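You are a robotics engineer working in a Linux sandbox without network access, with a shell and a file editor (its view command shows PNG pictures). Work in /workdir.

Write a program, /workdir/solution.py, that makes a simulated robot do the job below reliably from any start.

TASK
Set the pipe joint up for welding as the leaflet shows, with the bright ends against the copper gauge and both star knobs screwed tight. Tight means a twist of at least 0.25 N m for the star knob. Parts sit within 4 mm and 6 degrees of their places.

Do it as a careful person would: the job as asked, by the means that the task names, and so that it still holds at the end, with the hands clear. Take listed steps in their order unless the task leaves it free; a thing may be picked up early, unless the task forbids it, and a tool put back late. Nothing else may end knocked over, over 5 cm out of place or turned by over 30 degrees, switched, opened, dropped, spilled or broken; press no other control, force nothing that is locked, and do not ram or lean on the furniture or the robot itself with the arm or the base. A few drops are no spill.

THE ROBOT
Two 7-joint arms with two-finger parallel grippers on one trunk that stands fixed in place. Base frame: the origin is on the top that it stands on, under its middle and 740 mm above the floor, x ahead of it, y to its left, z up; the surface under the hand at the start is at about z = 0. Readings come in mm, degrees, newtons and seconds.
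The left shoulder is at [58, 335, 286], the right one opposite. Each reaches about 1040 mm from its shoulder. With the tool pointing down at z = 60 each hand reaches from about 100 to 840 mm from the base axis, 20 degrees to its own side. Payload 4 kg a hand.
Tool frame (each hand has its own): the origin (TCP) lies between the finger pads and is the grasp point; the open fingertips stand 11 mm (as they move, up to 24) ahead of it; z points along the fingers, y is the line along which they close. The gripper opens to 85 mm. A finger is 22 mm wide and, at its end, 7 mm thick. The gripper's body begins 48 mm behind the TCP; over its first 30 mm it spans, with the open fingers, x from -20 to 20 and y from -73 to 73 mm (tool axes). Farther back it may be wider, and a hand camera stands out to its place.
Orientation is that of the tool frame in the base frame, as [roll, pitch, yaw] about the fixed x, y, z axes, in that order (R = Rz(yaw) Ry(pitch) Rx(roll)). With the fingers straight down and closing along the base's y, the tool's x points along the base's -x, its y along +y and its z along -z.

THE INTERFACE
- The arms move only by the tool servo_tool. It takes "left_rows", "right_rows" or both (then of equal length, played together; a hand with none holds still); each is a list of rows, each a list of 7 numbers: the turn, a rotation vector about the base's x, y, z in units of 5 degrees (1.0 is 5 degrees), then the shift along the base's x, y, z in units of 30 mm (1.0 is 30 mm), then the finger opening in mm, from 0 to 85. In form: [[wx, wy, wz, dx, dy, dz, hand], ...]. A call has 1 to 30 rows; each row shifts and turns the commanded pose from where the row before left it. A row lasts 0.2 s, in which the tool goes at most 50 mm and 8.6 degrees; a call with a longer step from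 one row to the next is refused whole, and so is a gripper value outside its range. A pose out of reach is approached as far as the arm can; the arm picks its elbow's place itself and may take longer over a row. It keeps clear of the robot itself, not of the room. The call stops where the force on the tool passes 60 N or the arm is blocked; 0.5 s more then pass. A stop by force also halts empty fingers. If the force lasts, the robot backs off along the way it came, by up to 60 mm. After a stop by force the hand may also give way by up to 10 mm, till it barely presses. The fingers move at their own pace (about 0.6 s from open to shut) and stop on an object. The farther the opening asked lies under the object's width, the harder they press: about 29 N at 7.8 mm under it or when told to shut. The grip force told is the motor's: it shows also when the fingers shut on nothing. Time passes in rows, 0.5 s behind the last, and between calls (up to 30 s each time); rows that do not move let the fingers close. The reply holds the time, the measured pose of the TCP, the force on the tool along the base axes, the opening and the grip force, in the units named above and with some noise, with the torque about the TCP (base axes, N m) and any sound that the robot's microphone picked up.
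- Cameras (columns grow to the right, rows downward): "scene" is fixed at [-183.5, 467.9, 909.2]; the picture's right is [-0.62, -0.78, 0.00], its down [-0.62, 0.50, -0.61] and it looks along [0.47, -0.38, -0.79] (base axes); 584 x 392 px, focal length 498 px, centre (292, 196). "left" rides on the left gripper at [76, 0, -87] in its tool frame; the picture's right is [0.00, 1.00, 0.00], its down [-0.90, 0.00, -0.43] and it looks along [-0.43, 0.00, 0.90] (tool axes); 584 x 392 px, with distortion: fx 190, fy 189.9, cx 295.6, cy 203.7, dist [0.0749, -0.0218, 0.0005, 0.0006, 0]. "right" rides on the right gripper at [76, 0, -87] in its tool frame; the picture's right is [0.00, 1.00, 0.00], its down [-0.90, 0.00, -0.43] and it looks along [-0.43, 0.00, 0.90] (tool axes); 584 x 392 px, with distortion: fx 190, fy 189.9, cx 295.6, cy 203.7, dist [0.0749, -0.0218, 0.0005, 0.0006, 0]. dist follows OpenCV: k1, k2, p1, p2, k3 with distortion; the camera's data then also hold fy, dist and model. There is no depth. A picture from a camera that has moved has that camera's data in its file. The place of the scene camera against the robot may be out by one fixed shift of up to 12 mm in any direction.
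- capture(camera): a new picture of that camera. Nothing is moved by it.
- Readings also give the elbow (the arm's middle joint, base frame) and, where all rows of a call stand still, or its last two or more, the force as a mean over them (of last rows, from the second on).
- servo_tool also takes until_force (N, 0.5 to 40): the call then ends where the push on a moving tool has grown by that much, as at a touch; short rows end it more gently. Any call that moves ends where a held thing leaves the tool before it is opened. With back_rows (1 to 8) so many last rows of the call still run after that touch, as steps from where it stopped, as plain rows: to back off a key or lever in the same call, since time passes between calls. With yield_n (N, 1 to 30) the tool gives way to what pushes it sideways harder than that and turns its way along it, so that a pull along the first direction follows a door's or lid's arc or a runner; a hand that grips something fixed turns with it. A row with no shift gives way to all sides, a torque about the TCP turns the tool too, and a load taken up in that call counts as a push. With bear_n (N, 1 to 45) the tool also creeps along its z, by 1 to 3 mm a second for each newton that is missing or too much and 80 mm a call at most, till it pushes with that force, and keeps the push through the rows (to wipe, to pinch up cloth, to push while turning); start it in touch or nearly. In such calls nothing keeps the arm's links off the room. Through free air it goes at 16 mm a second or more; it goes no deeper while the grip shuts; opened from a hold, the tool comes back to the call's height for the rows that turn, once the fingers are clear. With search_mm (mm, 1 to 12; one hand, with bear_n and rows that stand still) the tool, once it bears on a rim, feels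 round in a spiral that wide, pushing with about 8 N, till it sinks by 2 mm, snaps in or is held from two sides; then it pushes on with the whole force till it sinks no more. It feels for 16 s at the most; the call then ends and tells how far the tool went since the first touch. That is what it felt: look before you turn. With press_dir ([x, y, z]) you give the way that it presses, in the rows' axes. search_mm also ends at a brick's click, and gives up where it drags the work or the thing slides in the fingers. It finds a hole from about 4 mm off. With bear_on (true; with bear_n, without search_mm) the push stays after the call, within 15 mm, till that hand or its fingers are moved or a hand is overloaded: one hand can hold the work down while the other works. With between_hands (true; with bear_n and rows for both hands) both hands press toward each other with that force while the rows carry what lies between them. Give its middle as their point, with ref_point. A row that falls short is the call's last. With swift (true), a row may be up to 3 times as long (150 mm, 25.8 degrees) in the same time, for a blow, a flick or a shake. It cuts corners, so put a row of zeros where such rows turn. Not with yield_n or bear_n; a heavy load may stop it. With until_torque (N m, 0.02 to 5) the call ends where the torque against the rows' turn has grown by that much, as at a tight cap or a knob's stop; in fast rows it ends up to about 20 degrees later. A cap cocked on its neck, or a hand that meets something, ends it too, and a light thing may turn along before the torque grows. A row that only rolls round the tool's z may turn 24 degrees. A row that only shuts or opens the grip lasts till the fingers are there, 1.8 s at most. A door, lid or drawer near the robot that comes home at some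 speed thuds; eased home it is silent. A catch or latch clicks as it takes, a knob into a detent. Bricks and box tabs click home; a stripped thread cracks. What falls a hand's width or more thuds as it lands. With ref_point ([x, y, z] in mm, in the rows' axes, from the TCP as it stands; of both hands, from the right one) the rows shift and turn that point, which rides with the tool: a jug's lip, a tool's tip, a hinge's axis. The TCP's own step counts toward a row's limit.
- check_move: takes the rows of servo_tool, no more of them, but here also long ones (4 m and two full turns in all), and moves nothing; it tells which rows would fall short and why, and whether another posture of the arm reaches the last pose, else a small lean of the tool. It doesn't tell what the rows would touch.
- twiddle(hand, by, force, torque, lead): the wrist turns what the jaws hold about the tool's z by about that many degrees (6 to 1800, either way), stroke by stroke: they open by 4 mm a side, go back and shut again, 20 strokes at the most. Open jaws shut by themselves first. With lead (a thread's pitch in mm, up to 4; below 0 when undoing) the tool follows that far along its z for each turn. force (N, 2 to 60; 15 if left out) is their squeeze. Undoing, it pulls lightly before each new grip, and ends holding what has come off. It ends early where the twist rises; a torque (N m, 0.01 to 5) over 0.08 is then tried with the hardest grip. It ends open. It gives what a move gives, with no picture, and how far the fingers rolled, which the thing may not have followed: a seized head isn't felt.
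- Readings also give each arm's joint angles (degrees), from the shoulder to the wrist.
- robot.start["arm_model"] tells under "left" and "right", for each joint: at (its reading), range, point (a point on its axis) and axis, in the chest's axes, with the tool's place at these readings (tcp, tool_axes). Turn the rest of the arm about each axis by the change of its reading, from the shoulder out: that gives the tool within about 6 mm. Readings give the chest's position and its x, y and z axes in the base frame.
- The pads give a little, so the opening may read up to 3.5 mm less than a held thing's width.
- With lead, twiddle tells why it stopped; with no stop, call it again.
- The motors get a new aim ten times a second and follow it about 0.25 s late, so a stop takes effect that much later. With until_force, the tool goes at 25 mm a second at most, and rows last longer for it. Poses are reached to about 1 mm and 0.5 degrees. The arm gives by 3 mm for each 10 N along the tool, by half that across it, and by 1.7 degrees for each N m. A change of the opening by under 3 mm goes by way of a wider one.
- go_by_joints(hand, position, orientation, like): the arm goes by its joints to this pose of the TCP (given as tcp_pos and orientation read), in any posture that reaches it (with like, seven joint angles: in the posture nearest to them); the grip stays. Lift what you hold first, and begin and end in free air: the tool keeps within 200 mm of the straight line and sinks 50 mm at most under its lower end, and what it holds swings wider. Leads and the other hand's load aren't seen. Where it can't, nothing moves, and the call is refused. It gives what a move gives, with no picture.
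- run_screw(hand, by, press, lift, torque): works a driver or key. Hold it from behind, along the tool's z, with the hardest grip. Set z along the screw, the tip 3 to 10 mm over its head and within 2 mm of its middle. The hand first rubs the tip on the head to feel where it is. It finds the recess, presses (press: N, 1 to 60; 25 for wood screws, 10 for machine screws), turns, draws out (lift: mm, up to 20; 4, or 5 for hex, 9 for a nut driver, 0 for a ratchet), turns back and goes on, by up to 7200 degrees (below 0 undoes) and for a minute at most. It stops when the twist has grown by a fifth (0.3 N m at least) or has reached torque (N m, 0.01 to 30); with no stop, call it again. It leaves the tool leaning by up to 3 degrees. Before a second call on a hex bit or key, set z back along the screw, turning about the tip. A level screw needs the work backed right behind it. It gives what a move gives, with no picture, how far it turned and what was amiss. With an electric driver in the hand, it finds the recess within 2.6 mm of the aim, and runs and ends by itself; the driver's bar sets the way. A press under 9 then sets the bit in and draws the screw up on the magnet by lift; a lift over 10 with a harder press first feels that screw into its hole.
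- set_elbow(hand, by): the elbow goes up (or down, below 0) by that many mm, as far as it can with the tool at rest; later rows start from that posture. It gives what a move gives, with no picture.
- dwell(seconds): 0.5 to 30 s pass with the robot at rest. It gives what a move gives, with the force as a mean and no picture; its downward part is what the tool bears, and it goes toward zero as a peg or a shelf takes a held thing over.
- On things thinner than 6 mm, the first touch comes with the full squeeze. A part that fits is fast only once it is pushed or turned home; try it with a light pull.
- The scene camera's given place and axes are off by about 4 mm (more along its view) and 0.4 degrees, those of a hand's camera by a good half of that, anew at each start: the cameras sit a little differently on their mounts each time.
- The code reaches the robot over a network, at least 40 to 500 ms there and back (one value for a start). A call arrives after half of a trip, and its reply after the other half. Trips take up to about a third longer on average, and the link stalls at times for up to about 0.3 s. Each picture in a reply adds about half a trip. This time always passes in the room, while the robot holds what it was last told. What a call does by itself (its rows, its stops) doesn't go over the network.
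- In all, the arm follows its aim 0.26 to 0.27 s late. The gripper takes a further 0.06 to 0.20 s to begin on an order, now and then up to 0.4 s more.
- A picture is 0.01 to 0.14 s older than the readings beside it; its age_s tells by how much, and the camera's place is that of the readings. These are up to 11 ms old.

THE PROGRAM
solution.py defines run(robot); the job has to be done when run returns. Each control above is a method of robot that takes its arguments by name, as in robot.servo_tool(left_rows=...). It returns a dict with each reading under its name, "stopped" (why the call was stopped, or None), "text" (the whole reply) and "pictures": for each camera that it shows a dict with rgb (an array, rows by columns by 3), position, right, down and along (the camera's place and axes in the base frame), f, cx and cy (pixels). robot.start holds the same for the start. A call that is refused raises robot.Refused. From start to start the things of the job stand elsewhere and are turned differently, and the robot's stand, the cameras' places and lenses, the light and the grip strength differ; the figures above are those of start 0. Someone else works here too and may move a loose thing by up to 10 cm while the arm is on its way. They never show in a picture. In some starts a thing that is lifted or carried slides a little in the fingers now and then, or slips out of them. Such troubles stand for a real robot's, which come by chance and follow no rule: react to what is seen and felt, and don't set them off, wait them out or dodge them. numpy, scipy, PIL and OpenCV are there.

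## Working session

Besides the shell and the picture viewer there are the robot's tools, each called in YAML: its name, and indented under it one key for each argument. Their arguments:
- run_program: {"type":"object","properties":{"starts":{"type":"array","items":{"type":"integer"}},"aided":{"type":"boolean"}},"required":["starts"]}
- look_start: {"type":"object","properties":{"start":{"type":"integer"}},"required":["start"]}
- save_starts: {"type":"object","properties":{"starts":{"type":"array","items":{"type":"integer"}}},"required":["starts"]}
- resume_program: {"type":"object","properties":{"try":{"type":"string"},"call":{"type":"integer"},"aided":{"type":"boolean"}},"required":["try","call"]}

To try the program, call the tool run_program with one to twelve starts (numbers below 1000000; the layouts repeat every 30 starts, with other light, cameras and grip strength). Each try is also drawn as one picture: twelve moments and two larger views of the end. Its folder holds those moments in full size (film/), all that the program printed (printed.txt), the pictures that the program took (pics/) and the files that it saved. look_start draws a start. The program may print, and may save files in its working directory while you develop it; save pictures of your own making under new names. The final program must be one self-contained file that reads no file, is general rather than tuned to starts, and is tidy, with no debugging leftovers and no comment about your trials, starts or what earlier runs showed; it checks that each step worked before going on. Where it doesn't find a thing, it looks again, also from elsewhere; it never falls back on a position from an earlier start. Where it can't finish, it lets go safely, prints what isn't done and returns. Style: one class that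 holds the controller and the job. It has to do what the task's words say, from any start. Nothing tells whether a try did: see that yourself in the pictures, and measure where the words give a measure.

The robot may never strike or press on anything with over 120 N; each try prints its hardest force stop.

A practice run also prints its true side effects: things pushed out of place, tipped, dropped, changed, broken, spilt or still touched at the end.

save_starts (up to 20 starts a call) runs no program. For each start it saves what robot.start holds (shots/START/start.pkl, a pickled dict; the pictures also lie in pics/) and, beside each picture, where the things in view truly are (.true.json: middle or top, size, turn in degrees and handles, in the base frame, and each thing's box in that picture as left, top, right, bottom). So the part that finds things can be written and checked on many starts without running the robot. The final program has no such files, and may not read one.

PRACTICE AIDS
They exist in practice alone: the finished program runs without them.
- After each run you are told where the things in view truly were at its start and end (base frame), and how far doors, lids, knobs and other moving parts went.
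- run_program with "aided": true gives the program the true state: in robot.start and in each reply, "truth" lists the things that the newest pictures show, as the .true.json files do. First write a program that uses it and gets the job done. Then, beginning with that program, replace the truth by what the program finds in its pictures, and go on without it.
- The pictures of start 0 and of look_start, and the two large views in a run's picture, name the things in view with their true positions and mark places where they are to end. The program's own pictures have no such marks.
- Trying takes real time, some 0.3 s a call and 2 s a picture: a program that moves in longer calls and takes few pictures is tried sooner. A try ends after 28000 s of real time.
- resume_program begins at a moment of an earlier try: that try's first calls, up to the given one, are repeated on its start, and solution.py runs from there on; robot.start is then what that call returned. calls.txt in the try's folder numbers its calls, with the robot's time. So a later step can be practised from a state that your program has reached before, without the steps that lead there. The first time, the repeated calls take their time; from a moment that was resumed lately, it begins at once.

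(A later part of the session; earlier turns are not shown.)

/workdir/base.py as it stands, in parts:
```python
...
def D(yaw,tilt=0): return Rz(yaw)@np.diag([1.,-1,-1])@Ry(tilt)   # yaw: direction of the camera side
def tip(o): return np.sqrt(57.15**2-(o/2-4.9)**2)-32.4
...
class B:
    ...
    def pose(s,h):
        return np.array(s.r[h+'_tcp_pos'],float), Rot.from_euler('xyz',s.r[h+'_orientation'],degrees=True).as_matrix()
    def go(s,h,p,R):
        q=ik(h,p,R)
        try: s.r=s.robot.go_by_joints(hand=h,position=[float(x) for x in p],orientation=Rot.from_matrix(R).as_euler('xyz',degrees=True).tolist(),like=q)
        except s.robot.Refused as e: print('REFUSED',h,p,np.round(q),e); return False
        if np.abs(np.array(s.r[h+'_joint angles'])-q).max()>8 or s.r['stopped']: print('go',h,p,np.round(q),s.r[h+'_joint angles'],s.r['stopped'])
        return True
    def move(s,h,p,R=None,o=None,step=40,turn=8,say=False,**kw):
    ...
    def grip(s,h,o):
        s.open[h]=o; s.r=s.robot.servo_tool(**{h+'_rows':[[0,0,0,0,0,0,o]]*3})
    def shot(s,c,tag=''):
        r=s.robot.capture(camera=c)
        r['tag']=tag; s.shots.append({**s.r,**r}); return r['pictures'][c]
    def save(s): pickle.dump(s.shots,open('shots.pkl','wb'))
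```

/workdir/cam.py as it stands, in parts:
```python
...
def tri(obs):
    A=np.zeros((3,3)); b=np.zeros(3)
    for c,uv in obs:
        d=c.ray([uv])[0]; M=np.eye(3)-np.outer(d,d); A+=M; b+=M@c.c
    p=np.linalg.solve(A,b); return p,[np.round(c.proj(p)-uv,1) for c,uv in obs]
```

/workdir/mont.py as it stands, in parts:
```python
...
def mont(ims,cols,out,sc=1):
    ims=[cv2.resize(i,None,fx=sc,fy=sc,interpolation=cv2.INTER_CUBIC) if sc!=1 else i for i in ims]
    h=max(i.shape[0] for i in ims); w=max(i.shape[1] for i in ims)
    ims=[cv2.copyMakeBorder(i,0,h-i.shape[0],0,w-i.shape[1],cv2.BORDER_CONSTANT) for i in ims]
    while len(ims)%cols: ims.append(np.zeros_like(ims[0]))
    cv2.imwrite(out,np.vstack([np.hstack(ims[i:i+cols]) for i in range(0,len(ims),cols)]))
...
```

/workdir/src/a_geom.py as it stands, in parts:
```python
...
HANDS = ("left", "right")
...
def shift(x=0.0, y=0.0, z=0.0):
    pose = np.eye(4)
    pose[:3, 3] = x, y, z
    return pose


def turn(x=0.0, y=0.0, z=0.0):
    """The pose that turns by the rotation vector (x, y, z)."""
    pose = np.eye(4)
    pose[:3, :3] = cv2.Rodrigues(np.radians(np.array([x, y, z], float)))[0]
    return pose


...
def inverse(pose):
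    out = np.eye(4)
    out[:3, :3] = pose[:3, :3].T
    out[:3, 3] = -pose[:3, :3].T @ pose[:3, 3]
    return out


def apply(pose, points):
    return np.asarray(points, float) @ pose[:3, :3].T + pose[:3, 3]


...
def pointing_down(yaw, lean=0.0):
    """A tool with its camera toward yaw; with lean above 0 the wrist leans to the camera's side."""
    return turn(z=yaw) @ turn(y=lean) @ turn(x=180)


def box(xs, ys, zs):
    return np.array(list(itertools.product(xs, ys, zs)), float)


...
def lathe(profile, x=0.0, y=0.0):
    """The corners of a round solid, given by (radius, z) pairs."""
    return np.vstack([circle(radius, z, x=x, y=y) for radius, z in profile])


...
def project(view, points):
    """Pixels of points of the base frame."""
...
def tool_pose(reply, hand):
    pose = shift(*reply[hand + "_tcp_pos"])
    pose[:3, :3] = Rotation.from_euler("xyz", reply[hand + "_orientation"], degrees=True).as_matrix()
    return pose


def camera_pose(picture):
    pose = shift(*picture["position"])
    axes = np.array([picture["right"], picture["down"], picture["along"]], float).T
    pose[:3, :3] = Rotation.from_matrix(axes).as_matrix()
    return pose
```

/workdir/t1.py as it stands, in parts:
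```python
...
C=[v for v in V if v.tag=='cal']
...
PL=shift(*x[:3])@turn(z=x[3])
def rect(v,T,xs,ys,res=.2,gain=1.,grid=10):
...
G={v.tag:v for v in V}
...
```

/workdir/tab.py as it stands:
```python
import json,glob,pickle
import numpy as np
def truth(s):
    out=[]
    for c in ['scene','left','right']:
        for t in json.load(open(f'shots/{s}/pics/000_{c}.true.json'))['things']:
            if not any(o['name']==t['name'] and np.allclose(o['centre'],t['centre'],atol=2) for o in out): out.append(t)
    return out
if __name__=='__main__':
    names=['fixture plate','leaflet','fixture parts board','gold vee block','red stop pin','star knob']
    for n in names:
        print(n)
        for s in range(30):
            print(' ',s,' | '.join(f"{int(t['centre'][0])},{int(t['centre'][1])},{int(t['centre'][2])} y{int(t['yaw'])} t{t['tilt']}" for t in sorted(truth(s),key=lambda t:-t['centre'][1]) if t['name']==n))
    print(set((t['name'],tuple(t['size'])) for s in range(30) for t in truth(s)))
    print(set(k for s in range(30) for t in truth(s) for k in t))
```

View /workdir/v/m.png

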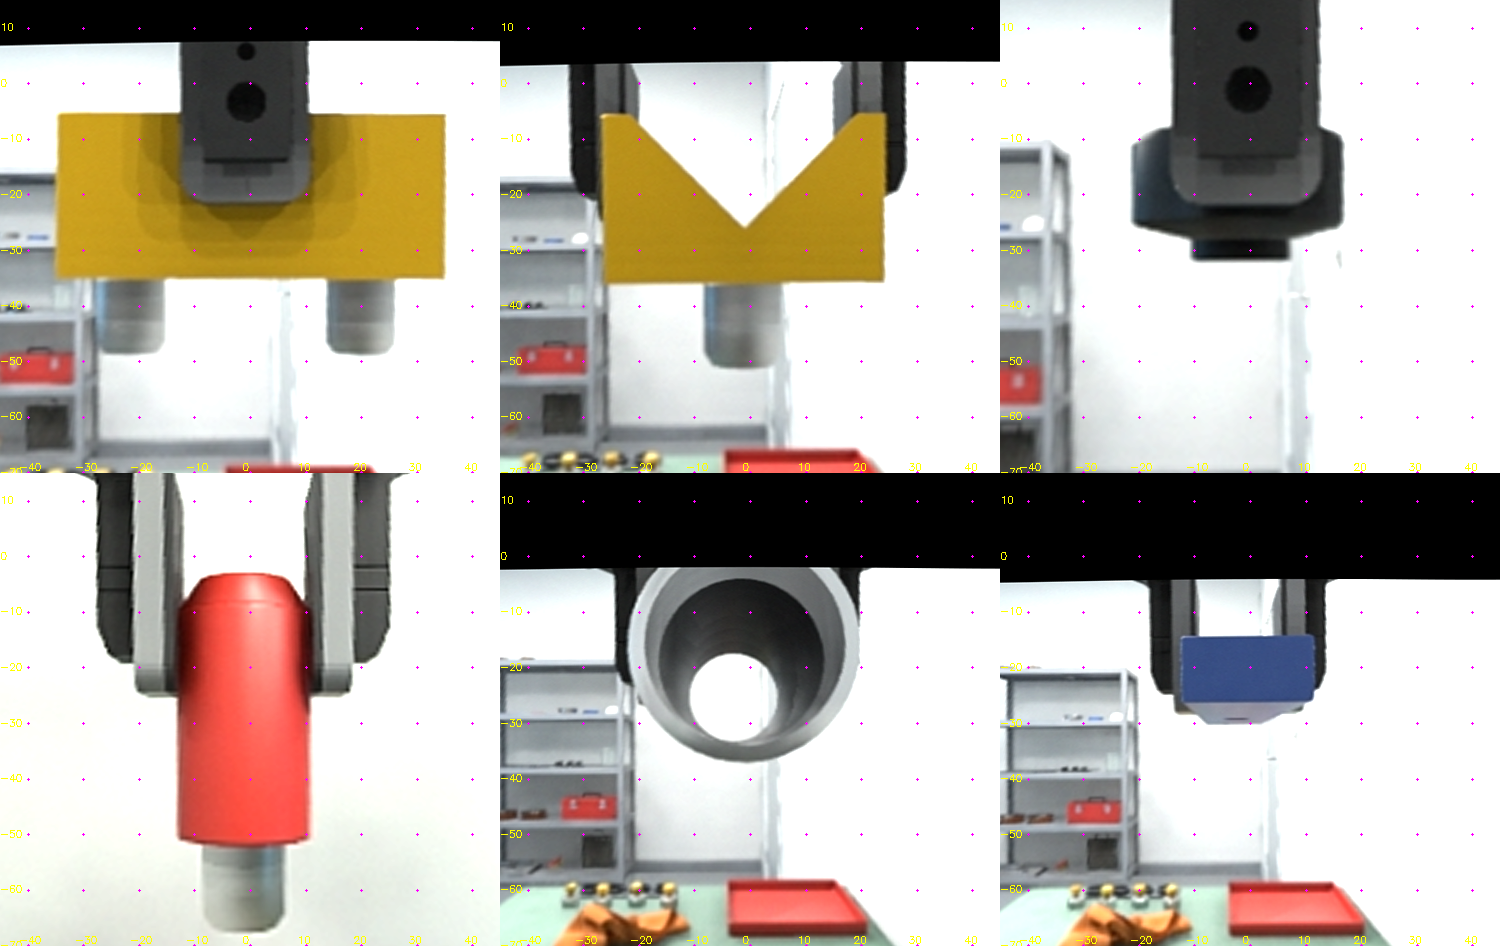

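```bash
cd /workdir; cat > t2.py <<'E'
from t1 import *
ims=[]
v=C[0]
ims.append(rect(v,PL@shift(z=60),(30,110),(-80,-20),.18,1.2))
ims.append(rect(C[2],PL@shift(z=89.5),(30,110),(-80,-20),.18,1.2))
ims.append(rect(C[4],PL@shift(z=14),(-40,40),(-30,30),.18,1.2))
ims.append(rect(G['strap hover'],shift(390,210,31)@turn(z=90),(-20,60),(-30,30),.18,1.2))
ims.append(rect(G['knob at'],shift(290,386,22),(-40,40),(-30,30),.18,1.6))
ims.append(rect(G['pipe hover'],shift(309,210,51)@turn(z=-90),(-10,70),(-30,30),.18,1.2))
mont.mont(ims,3,'v/m.png')
from cam import tri
import pickle
C4=pickle.load(open('c4.pkl','rb'))
for name,a,b in (('stud',(362.5,267.5),(350.5,311)),('heelpin',(358,311.5),(341,301.5)),('heel',(352.5,302.5),(337,287.5)),('slot far',(295.5,222.5),(296.7,227))):
    p,e=tri([(C4[8],a),(C4[10],b)]); print(name,p-[299.68,-40.45,0],e)
E
python3 t2.py
```

```text
stud [ 46.2   49.58 118.3 ] [array([ 0.2, -0. ]), array([-0.2, -0.1])]
heelpin [ 85.22  50.13 105.28] [array([ 0.6, -0. ]), array([-0.4, -0.1])]
heel [85.6  48.94 90.84] [array([-0.9,  0. ]), array([0.6, 0.1])]
slot far [19.78 -0.16 44.32] [array([ 0.2, -0. ]), array([-0.2,  0. ])]
```

View /workdir/v/m.png

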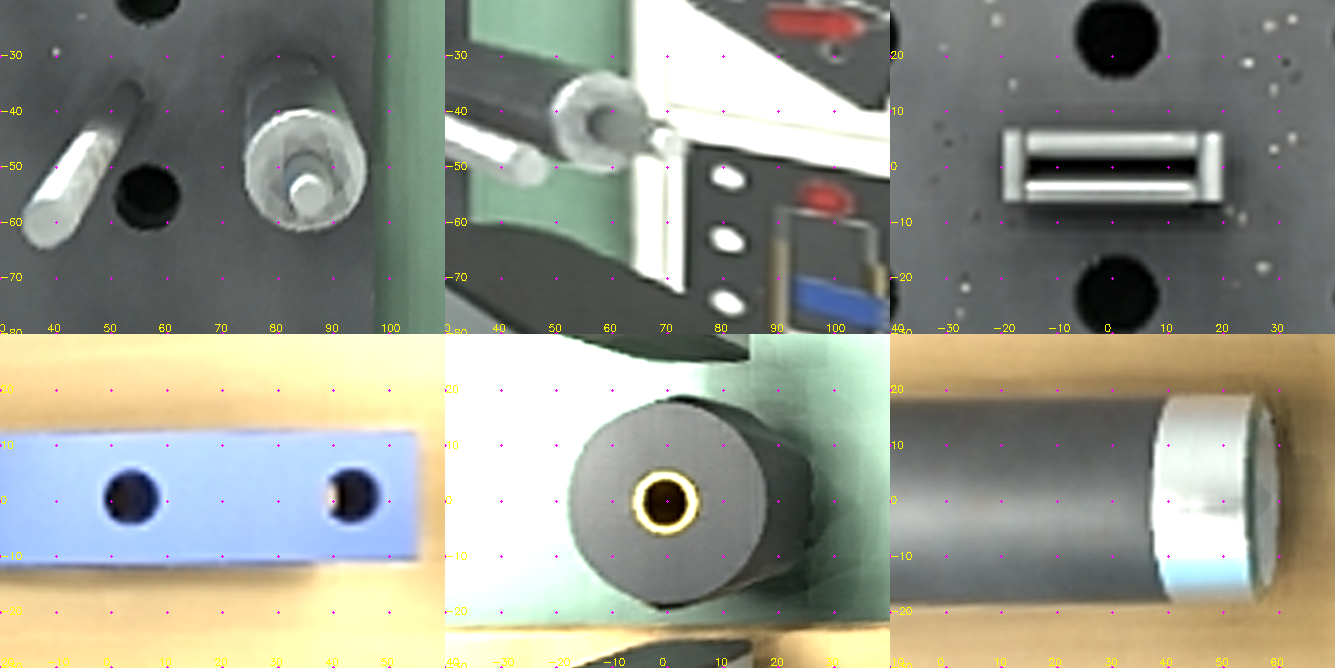

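```bash
cd /workdir; cat src/a_geom.py base.py > solution.py; cat >> solution.py <<'E'
def run(robot):
    b=B(robot)
    park={'left':([300,400,400],D(0)),'right':([350,-330,400],D(0))}
    for h in park: b.go(h,*park[h])
    PL=shift(300,-50,30)
    def tr(n):
        return [(t['centre'],t['yaw'],t['tilt']) for t in b.robot.capture(camera='scene')['truth'] if n in t['name']]
    def fine(h,T):
        b.move(h,T[:3,3],T[:3,:3],step=15)
        for i in range(3):
            p,R=b.pose(h); e=T[:3,3]-p; w=Rot.from_matrix(T[:3,:3]@R.T).as_rotvec(degrees=True)
            if np.linalg.norm(e[:2])<.3 and np.linalg.norm(w)<.3: break
            b.move(h,T[:3,3],T[:3,:3])
    def job(h,name,src,goal,G,w,o0,o1,drop,zup=230,release=True):
        T=src@G@shift(z=-tip(w)); R=T[:3,:3]
        b.go(h,[*T[:2,3],200],R); b.grip(h,o0); fine(h,shift(z=40)@T)
        b.move(h,T[:3,3],R,step=10,until_force=5); b.grip(h,0); hold=inverse(tool_pose(b.r,h))@src; print(name,b.r[h+'_opening'],b.r[h+'_gripper_force'])
        hold[1,3]=0
        b.move(h,[*T[:2,3],zup],R,step=20); b.shot(h,name+' lifted')
        T=goal@inverse(hold); R=T[:3,:3]
        b.go(h,[*T[:2,3],zup],R); fine(h,shift(z=drop+10)@T); b.shot(h,name+' above'); fine(h,shift(z=drop+3)@T)
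        p,R1=b.pose(h); print(' aim',np.round(T[:3,3],1),'at',p)
        b.move(h,p-[0,0,drop+6],R1,step=2,until_force=5,say=True); print('   torque',b.r[h+'_wrist_torque'], b.r['text'].split('\n')[-1][:200])
        b.r=robot.servo_tool(**{h+'_rows':[[0,0,0,0,0,0,0]]*4},bear_n=8,press_dir=[0,0,-1]); print('  bear',b.r[h+'_tcp_pos'],b.r[h+'_ft_force'],b.r['text'].split('\n')[-1][:300])
        b.shot(h,name+' in')
        if release:
            b.grip(h,o1); p,R1=b.pose(h); b.move(h,p+[0,0,10]-R1[:,2]*30,R1,step=10); b.move(h,[*p[:2],zup],R1); b.shot(h,name+' done'); print('  truth',tr(name))
    job('left','vee',shift(407,416,16)@turn(z=-83),PL@shift(0,50,0)@turn(z=-90),shift(-5,0,20)@pointing_down(0,-35)@shift(z=10),50,70,60,16)
    b.go('left',*park['left'])
    job('right','pin',shift(396,-426,25),PL@shift(0,125,0),shift(0,0,22)@pointing_down(0),24,50,40,16)
    b.go('right',*park['right'])
    job('left','gauge',shift(390,320,9),PL@turn(z=0),shift(0,0,72)@pointing_down(0),3,30,25,14,260)
    job('left','pipe',shift(309,210,30),PL@shift(0,57.3,38.7),shift(0,20,0)@pointing_down(-90,-15)@shift(z=6),42,60,52,22,230)
    job('left','strap',shift(390,210,19)@turn(z=90),PL@shift(41,50,59.7),shift(-8,0,1)@pointing_down(180),24,45,36,30,230)
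    h='left'
    job('left','knob',shift(290,386,0),PL@shift(45,50,89.5),shift(0,0,7)@pointing_down(-30),38,55,50,1,230,False)
    for i in range(6):
        b.r=robot.twiddle(hand=h,by=720,force=15,torque=.4,lead=1.25)
        print('tw',b.r[h+'_tcp_pos'],b.r[h+'_orientation'],b.r[h+'_opening'],b.r['time_s'],b.r['stopped'],'|',b.r['text'].split('chest axes')[-1][60:]); print(tr('knob'))
        if i==0: print(list(b.r.keys()))
        b.shot(h,'tw')
        if b.r['stopped']: break
    b.open[h]=55; p,R=b.pose(h); b.move(h,p+[0,0,100],R); b.shot(h,'end')
    b.save()
E
```

```text
(no output)
```

run_program:
  starts: [1]
  aided: true

```text
start 1: the program ran to its end; ended at 468 s after 174 calls; force stops 0; side effects: none; picture: runs/007_start1/film.png
truly, at the start (base frame, mm): gold vee block middle [407.0, 416.0, 23.0], turned -83.0 degrees; red stop pin middle [128.0, 169.0, 31.0], turned 171.0 degrees; steel pipe end middle [309.0, 210.0, 30.0], turned 0.0 degrees; blue clamp strap middle [390.0, 210.0, 25.0], turned 0.0 degrees; gold vee block middle [136.0, -248.0, 23.0], turned 162.0 degrees; red stop pin middle [396.0, -426.0, 40.0], turned -55.0 degrees; steel pipe end middle [304.0, -296.0, 30.0], turned 177.0 degrees; blue clamp strap middle [385.0, -300.0, 25.0], turned -3.0 degrees; copper gap gauge middle [390.0, 320.0, 57.0], turned -90.0 degrees; star knob middle [290.0, 386.0, 11.0], turned -128.0 degrees; star knob middle [451.0, -357.0, 20.0], turned 111.0 degrees; leaflet middle [575.0, -50.0, 133.0], turned -90.0 degrees; fixture parts board middle [320.0, 250.0, 14.0], turned -90.0 degrees; fixture plate middle [315.0, -50.0, 60.0], turned -90.0 degrees; fixture parts board middle [313.0, -336.0, 14.0], turned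 -93.0 degrees
truly, at the end (base frame, mm): gold vee block middle [300.0, 0.0, 37.0], turned -90.0 degrees; red stop pin middle [128.0, 169.0, 31.0], turned 171.0 degrees; steel pipe end middle [300.0, 8.0, 69.0], turned 0.0 degrees; blue clamp strap middle [341.0, -1.0, 97.0], turned -90.0 degrees; gold vee block middle [136.0, -248.0, 23.0], turned 162.0 degrees; red stop pin middle [300.0, 75.0, 45.0], turned -55.0 degrees; steel pipe end middle [304.0, -296.0, 30.0], turned 177.0 degrees; blue clamp strap middle [385.0, -300.0, 25.0], turned -3.0 degrees; copper gap gauge middle [300.0, -50.0, 78.0], turned -90.0 degrees; star knob middle [345.0, 0.0, 114.0], turned 146.0 degrees; star knob middle [451.0, -357.0, 20.0], turned 111.0 degrees; fixture plate middle [315.0, -50.0, 60.0], turned -90.0 degrees; leaflet middle [575.0, -50.0, 133.0], turned -90.0 degrees; fixture parts board middle [320.0, 250.0, 14.0], turned -90.0 degrees; fixture parts board middle [313.0, -336.0, 14.0], turned -93.0 degrees; red tape gun middle [459.0, -549.0, 29.0], turned 0.0 degrees
 31.7, 84.2] [0.4, -0.8, 4.3] chest axes: [[1.0, 0.0, 0.0], [0.0, 1.0, 0.0], [0.0, 0.0, 1.0]]
  truth [([300.0, 8.0, 70.0], 0.0, 90), ([304.0, -296.0, 30.0], 177.0, 90)]
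strap 23.9 20.0
 aim [3.333e+02 1.000e-01 1.151e+02] at [333.4   0.5 148.3]
move left [333.4, 0.5, 112.3] -> [333.1, -0.1, 116.7] ang 0.41 F [-0.2, -0.5, -2.5] open 23.9 stopped in row 18 (left hand): the force on the tool changed by as muc
   torque [-0.03, 0.03, 0.0] stopped in row 18 (left hand): the force on the tool changed by as much as was asked; the commanded pose now lies on the row's line, as far along as the tool got
  bear [333.8, -0.6, 116.3] [-1.8, 0.2, 5.0] chest axes: [[1.0, 0.0, 0.0001], [0.0, 1.0, 0.0], [-0.0001, 0.0, 1.0]]
  truth [([342.0, -1.0, 97.0], -90.0, 0), ([385.0, -300.0, 25.0], -3.0, 0)]
go left [np.float64(290.0), np.float64(386.0), 200] [-14.  -1.   0. 130.  -0.  51.  44.] [-3.3, -1.5, 10.9, 130.3, 0.1, 51.1, 44.1] None
knob 38.2 20.1
 aim [345.9  -0.5 151.1] at [345.6  -0.9 155.2]
move left [345.6, -0.9, 148.2] -> [345.7, -0.6, 147.8] ang 0.1 F [0.1, 0.1, -0.4] open 38.2 None
   torque [0.03, 0.01, -0.01] chest axes: [[1.0, 0.0, 0.0], [0.0, 1.0, 0.0], [0.0, 0.0, 1.0]]
  bear [345.6, -0.2, 142.3] [-1.3, 4.4, 8.5] chest axes: [[1.0, 0.0, 0.0001], [0.0, 1.0, 0.0], [-0.0001, 0.0, 1.0]]
tw [344.5, 0.6, 140.0] [-179.1, 0.3, 150.3] 56.9 316.5 None | s rolled: 720.0
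strokes: 5
[([345.0, 0.0, 119.0], -131.0, 0), ([451.0, -357.0, 20.0], 111.0, 0)]
['stopped', 'text', 'time_s', 'left_tcp_pos', 'left_orientation', 'left_ft_force', 'left_mean force', 'left_wrist_torque', 'left_opening', 'left_gripper_force', 'left_joint angles', 'left_elbow', 'right_tcp_pos', 'right_orientation', 'right_ft_force', 'right_mean force', 'right_wrist_torque', 'right_opening', 'right_gripper_force', 'right_joint angles', 'right_elbow', 'chest position', 'chest axes', 'fingers rolled', 'strokes', 'truth', 'pictures']
tw [345.5, -0.3, 138.6] [-179.0, 0.4, 150.3] 56.3 378.4 None | s rolled: 720.0
strokes: 5
[([345.0, 0.0, 117.0], -134.0, 0), ([451.0, -357.0, 20.0], 111.0, 0)]
tw [345.1, -0.4, 136.8] [-179.2, 0.4, 150.4] 55.7 440.5 None | s rolled: 720.0
strokes: 5
[([345.0, 0.0, 114.0], -134.0, 0), ([451.0, -357.0, 20.0], 111.0, 0)]
tw [345.2, 0.6, 136.9] [-179.7, -0.8, -108.4] 55.7 465.3 the twist at the wrist rose to the torque asked for | s rolled: 62.0
strokes: 3
stopped: the twist at the wrist rose to the torque asked for
[([345.0, 0.0, 114.0], 146.0, 0), ([451.0, -357.0, 20.0], 111.0, 0)]
```

```bash
cd /workdir; d=$(ls -d runs/* | tail -1); head -n 32 $d/printed.txt | cut -c1-330
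```

```text
vee 50.0 19.5
 aim [300.   11.6  59.8] at [298.9  12.5  77.9]
move left [298.9, 12.5, 55.9] -> [299.7, 11.2, 60.0] ang 0.09 F [0.2, -1.1, -1.8] open 50.0 stopped in row 11 (left hand): the force on the tool changed by as muc
   torque [0.06, 0.03, -0.02] stopped in row 11 (left hand): the force on the tool changed by as much as was asked; the commanded pose now lies on the row's line, as far along as the tool got
  bear [300.0, 11.3, 59.8] [-1.2, 2.4, 6.3] chest axes: [[1.0, 0.0, 0.0001], [0.0, 1.0, 0.0], [-0.0001, 0.0, 1.0]]
  truth [([300.0, 0.0, 37.0], -89.0, 0), ([136.0, -248.0, 23.0], 162.0, 0)]
pin 24.5 20.2
 aim [299.9  74.9  77.6] at [300.2  73.8  96.9]
move right [300.2, 73.8, 74.9] -> [300.0, 74.4, 77.7] ang 0.41 F [0.3, 1.4, -1.9] open 24.5 stopped in row 11 (right hand): the force on the tool changed by as mu
   torque [0.08, -0.04, 0.0] stopped in row 11 (right hand): the force on the tool changed by as much as was asked; the commanded pose now lies on the row's line, as far along as the tool got
  bear [300.0, 74.5, 77.6] [-1.3, -2.6, 5.6] chest axes: [[1.0, 0.0, 0.0001], [0.0, 1.0, 0.0], [-0.0001, 0.0, 1.0]]
  truth [([128.0, 169.0, 31.0], 171.0, 0), ([300.0, 74.0, 45.0], -55.0, 0)]
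gauge 2.9 15.5
 aim [300.7 -49.8 126.3] at [301.1 -49.6 143.4]
move left [301.1, -49.6, 123.4] -> [301.3, -49.6, 126.2] ang 0.17 F [-0.1, 0.1, 1.2] open 2.9 stopped in row 10 (left hand): the force on the tool changed by as muc
   torque [-0.01, -0.01, -0.04] stopped in row 10 (left hand): the force on the tool changed by as much as was asked; the commanded pose now lies on the row's line, as far along as the tool got
  bear [301.2, -50.4, 126.1] [-0.9, 1.2, 7.4] chest axes: [[1.0, 0.0, 0.0001], [0.0, 1.0, 0.0], [-0.0001, 0.0, 1.0]]
  truth [([300.0, -50.0, 78.0], -90.0, 0)]
pipe 42.2 19.1
 aim [300.  32.  85.] at [299.6  32.2 109.7]
move left [299.6, 32.2, 81.7] -> [299.6, 32.3, 86.2] ang 0.1 F [0.0, 0.2, -1.9] open 42.2 stopped in row 14 (left hand): the force on the tool changed by as muc
   torque [0.01, 0.0, 0.03] stopped in row 14 (left hand): the force on the tool changed by as much as was asked; the commanded pose now lies on the row's line, as far along as the tool got
  bear [299.8, 31.7, 84.2] [0.4, -0.8, 4.3] chest axes: [[1.0, 0.0, 0.0], [0.0, 1.0, 0.0], [0.0, 0.0, 1.0]]
  truth [([300.0, 8.0, 70.0], 0.0, 90), ([304.0, -296.0, 30.0], 177.0, 90)]
strap 23.9 20.0
 aim [3.333e+02 1.000e-01 1.151e+02] at [333.4   0.5 148.3]
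move left [333.4, 0.5, 112.3] -> [333.1, -0.1, 116.7] ang 0.41 F [-0.2, -0.5, -2.5] open 23.9 stopped in row 18 (left hand): the force on the tool changed by as muc
   torque [-0.03, 0.03, 0.0] stopped in row 18 (left hand): the force on the tool changed by as much as was asked; the commanded pose now lies on the row's line, as far along as the tool got
  bear [333.8, -0.6, 116.3] [-1.8, 0.2, 5.0] chest axes: [[1.0, 0.0, 0.0001], [0.0, 1.0, 0.0], [-0.0001, 0.0, 1.0]]
  truth [([342.0, -1.0, 97.0], -90.0, 0), ([385.0, -300.0, 25.0], -3.0, 0)]
go left [np.float64(290.0), np.float64(386.0), 200] [-14.  -1.   0. 130.  -0.  51.  44.] [-3.3, -1.5, 10.9, 130.3, 0.1, 51.1, 44.1] None
knob 38.2 20.1
```

```bash
cd /workdir; python3 -c "
import pickle,mont,cv2
S=pickle.load(open('runs/007_start1/shots.pkl','rb'))
I={s['tag']:list(s['pictures'].values())[0]['rgb'][:,:,::-1] for s in S}
N=['vee','pin','gauge','pipe','strap','knob']
mont.mont([I[n+' above'][90:350,130:460] for n in N],3,'v/m.png',1.6)
"
```

```text
(no output)
```

View /workdir/v/m.png

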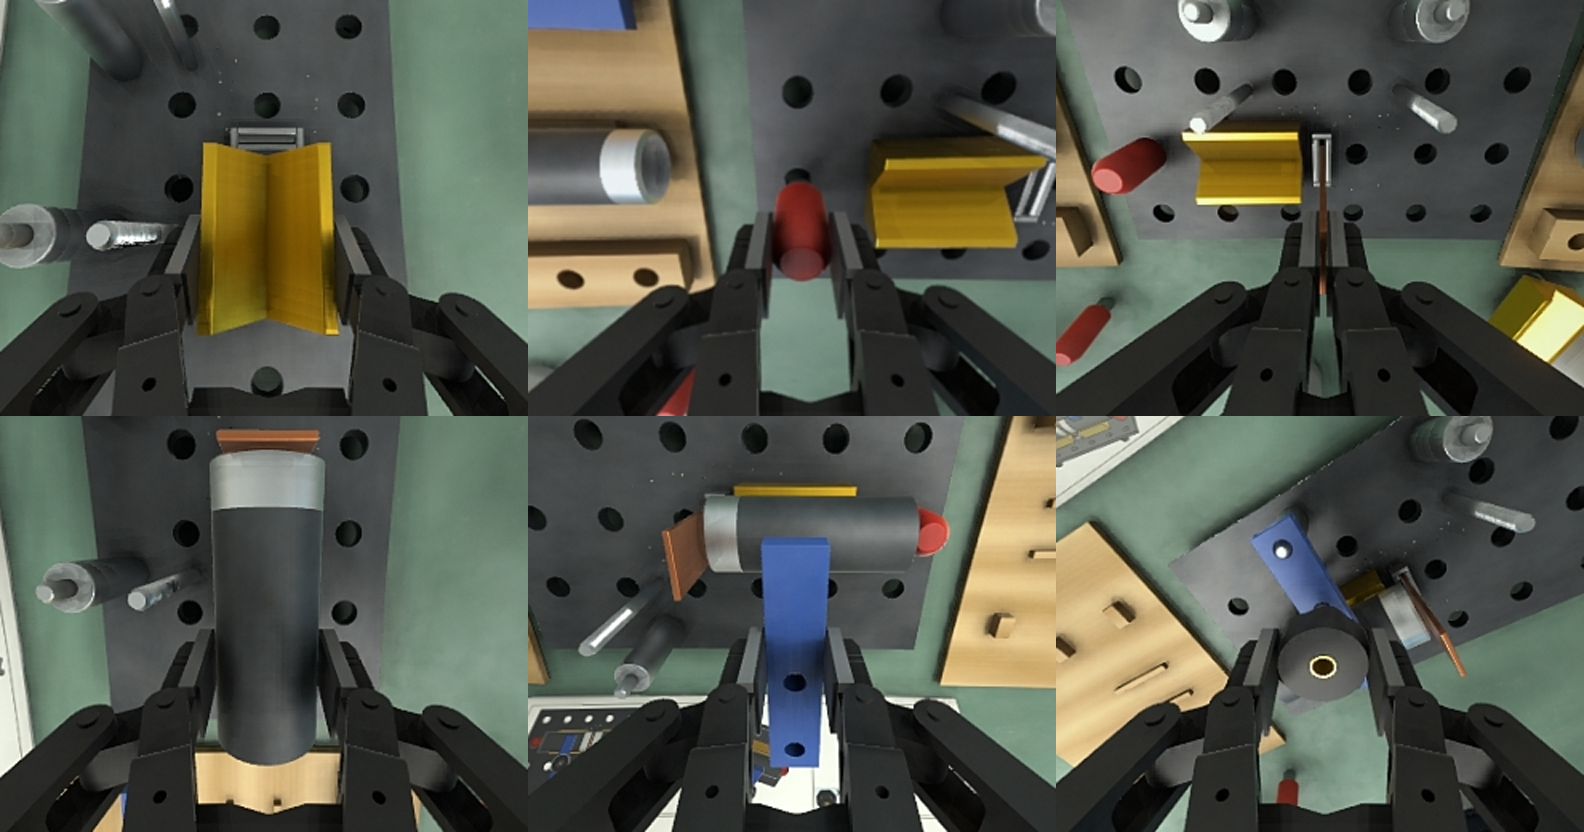

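```bash
cd /workdir; cat > t3.py <<'E'
exec(open('src/a_geom.py').read())
import pickle,mont
from tab import truth
np.set_printoptions(suppress=True,precision=2,linewidth=170)
def mk(p): return SimpleNamespace(rgb=p['rgb'],pose=camera_pose(p),lens=np.array([[p['f'],0,p['cx']],[0,p.get('fy',p['f']),p['cy']],[0,0,1]]),dist=np.array(p.get('dist',np.zeros(5))))
D={}
rows=[]
for s in range(30):
    d=pickle.load(open(f'shots/{s}/start.pkl','rb')); tr=truth(s)
    for h in HANDS:
        v=mk(d['pictures'][h]); im=v.rgb[:225].astype(float)
        g=(im[...,1]>1.12*im[...,0])&(im[...,1]>1.02*im[...,2]); tab=np.median(im[g],0)
        def px(name,pts):
            uv=project(v,pts); m=np.zeros((392,584),np.uint8); cv2.fillConvexPoly(m,cv2.convexHull(np.round(uv).astype(np.int32)),1); m=cv2.erode(m,np.ones((5,5)))[:225]>0
            if m.sum()>5: D.setdefault(name,[]).append((im[m],tab)); return np.median(im[m],0)
        pl=None
        for t in tr:
            T=shift(*t['centre'])@turn(z=t['yaw']); n=t['name']
            if n=='fixture plate': pl=px('plate',apply(T,box((-140,140),(-85,-70),(-30,))))
            if t['tilt']==0:
                if n=='gold vee block': px('vee',apply(T,box((-35,35),(-25,25),(-7,15))))
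                if n=='red stop pin': px('pin',apply(T,lathe([(12,-15),(12,25)])))
                if n=='star knob': px('knob',apply(T,lathe([(18,-5),(18,10)])))
                if n=='blue clamp strap': px('strap',apply(T,box((-12,12),(-56,56),(-6,6))))
                if n=='copper gap gauge': px('gauge',apply(T,box((-1.5,1.5),(-15,15),(-30,47))))
                if n=='fixture parts board': px('wood',apply(T,box((-105,105),(-65,-35),(-5,)))); px('wood',apply(T,box((-105,105),(90,135),(-5,))))
                if n=='red tape gun': px('tape',apply(T,box((-150,150),(-60,60),(0,))))
            if n=='steel pipe end': px('pipe',apply(shift(*t['centre'])@turn(x=90),lathe([(21,-35),(21,35)])))
        D.setdefault('table',[]).append((im[g][::30],tab))
        if pl is not None and s<14: print(s,h,tab,tab/tab[1],pl,pl/pl[1])
ims=[]
for n in ('table','plate','wood','vee','pin','knob','strap','gauge','pipe','tape'):
    P=np.vstack([p*(np.array([.76,1,.83])/(t/t[1])) for p,t in D[n]])+4
    x=np.log(P[:,0]/P[:,1]); y=np.log(P[:,1]/P[:,2])
    H=np.histogram2d(-y,x,bins=(150,120),range=((-2.8,1.2),(-1.2,2)))[0]; H=np.log1p(H)/np.log1p(H.max())
    im=cv2.resize(cv2.applyColorMap((H*255).astype(np.uint8),cv2.COLORMAP_INFERNO),(320,400),interpolation=0)
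    for k in np.arange(-1,2.8,.5):
        cv2.line(im,(int((k+1.2)*100),0),(int((k+1.2)*100),400),(60,60,60)); cv2.line(im,(0,int((2.8-k)*100)),(320,int((2.8-k)*100)),(60,60,60)); cv2.putText(im,str(k),(int((k+1.2)*100),395),0,.3,(255,255,255)); cv2.putText(im,str(k),(0,int((2.8-k)*100)),0,.3,(255,255,255))
    cv2.putText(im,n,(100,15),0,.6,(255,255,255)); ims.append(im)
    print(n,np.percentile(x,[5,25,50,75,95]),np.percentile(y,[5,25,50,75,95]),np.percentile(P.max(1),[5,50,95]))
mont.mont(ims,5,'v/m.png')
E
python3 t3.py
```

```text
0 left [134. 160. 146.] [0.84 1.   0.91] [67. 69. 73.] [0.97 1.   1.06]
0 right [ 96. 116. 104.] [0.83 1.   0.9 ] [91. 91. 94.] [1.   1.   1.03]
1 left [128. 156. 135.] [0.82 1.   0.87] [68. 72. 72.] [0.94 1.   1.  ]
1 right [ 95. 119. 105.] [0.8  1.   0.88] [126. 128. 132.] [0.98 1.   1.03]
2 left [119. 140. 123.] [0.85 1.   0.88] [57. 57. 58.] [1.   1.   1.02]
2 right [122. 150. 134.] [0.81 1.   0.89] [123. 126. 129.] [0.98 1.   1.02]
3 right [105. 127. 107.] [0.83 1.   0.84] [132. 129. 127.] [1.02 1.   0.98]
4 left [147. 174. 156.] [0.84 1.   0.9 ] [83. 84. 87.] [0.99 1.   1.04]
5 left [140. 165. 149.] [0.85 1.   0.9 ] [80. 81. 83.] [0.99 1.   1.02]
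5 right [111. 132. 115.] [0.84 1.   0.87] [137. 134. 135.] [1.02 1.   1.01]
6 left [123. 148. 136.] [0.83 1.   0.92] [60. 61. 65.] [0.98 1.   1.07]
6 right [ 86. 110.  99.] [0.78 1.   0.9 ] [116. 120. 127.] [0.97 1.   1.06]
7 right [104. 125. 110.] [0.83 1.   0.88] [149. 147. 149.] [1.01 1.   1.01]
8 left [118. 156. 149.] [0.76 1.   0.96] [67. 77. 85.] [0.87 1.   1.1 ]
8 right [100. 124. 111.] [0.81 1.   0.9 ] [120. 122. 127.] [0.98 1.   1.04]
9 left [105. 131. 115.] [0.8  1.   0.88] [72. 75. 77.] [0.96 1.   1.03]
9 right [103. 133. 121.] [0.77 1.   0.91] [70. 75. 80.] [0.93 1.   1.07]
10 left [128. 154. 136.] [0.83 1.   0.88] [68. 70. 71.] [0.97 1.   1.01]
10 right [106. 133. 121.] [0.8  1.   0.91] [120. 124. 130.] [0.97 1.   1.05]
12 left [106. 123. 106.] [0.86 1.   0.86] [69. 68. 68.] [1.01 1.   1.  ]
12 right [101. 120. 102.] [0.84 1.   0.85] [118. 114. 113.] [1.04 1.   0.99]
13 left [141. 174. 159.] [0.81 1.   0.91] [77. 81. 86.] [0.95 1.   1.06]
13 right [ 89. 104.  88.] [0.86 1.   0.85] [105. 100.  98.] [1.05 1.   0.98]
table [-0.3  -0.28 -0.25 -0.23 -0.2 ] [0.15 0.17 0.18 0.19 0.2 ] [ 76. 137. 200.]
plate [-0.14 -0.11 -0.09 -0.07 -0.06] [0.02 0.03 0.04 0.05 0.06] [ 47.  85. 149.]
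wood [0.05 0.08 0.1  0.12 0.16] [0.33 0.37 0.4  0.43 0.47] [116.46 170.42 223.5 ]
vee [-0.05  0.09  0.19  0.24  0.31] [0.58 1.24 1.59 1.82 2.32] [ 76.44 134.54 232.93]
pin [0.33 0.86 0.97 1.08 1.15] [0.13 0.2  0.25 0.31 0.4 ] [ 83.64 136.21 207.87]
knob [-0.12 -0.08 -0.07 -0.03  0.08] [0.03 0.06 0.09 0.17 0.4 ] [ 36.  63. 150.]
strap [-0.46 -0.42 -0.35 -0.27 -0.14] [-0.51 -0.47 -0.41 -0.35 -0.23] [ 83.23 166.81 209.61]
gauge [0.22 0.53 0.55 0.58 0.63] [0.4  0.58 0.67 0.74 0.81] [105.68 126.19 156.93]
pipe [-0.12 -0.1  -0.09 -0.07 -0.01] [0.02 0.04 0.05 0.07 0.14] [ 50.  88. 189.]
tape [-0.26 -0.21  0.31  0.85  1.01] [0.1  0.16 0.18 0.25 0.87] [ 71.39 124.   174.96]
```

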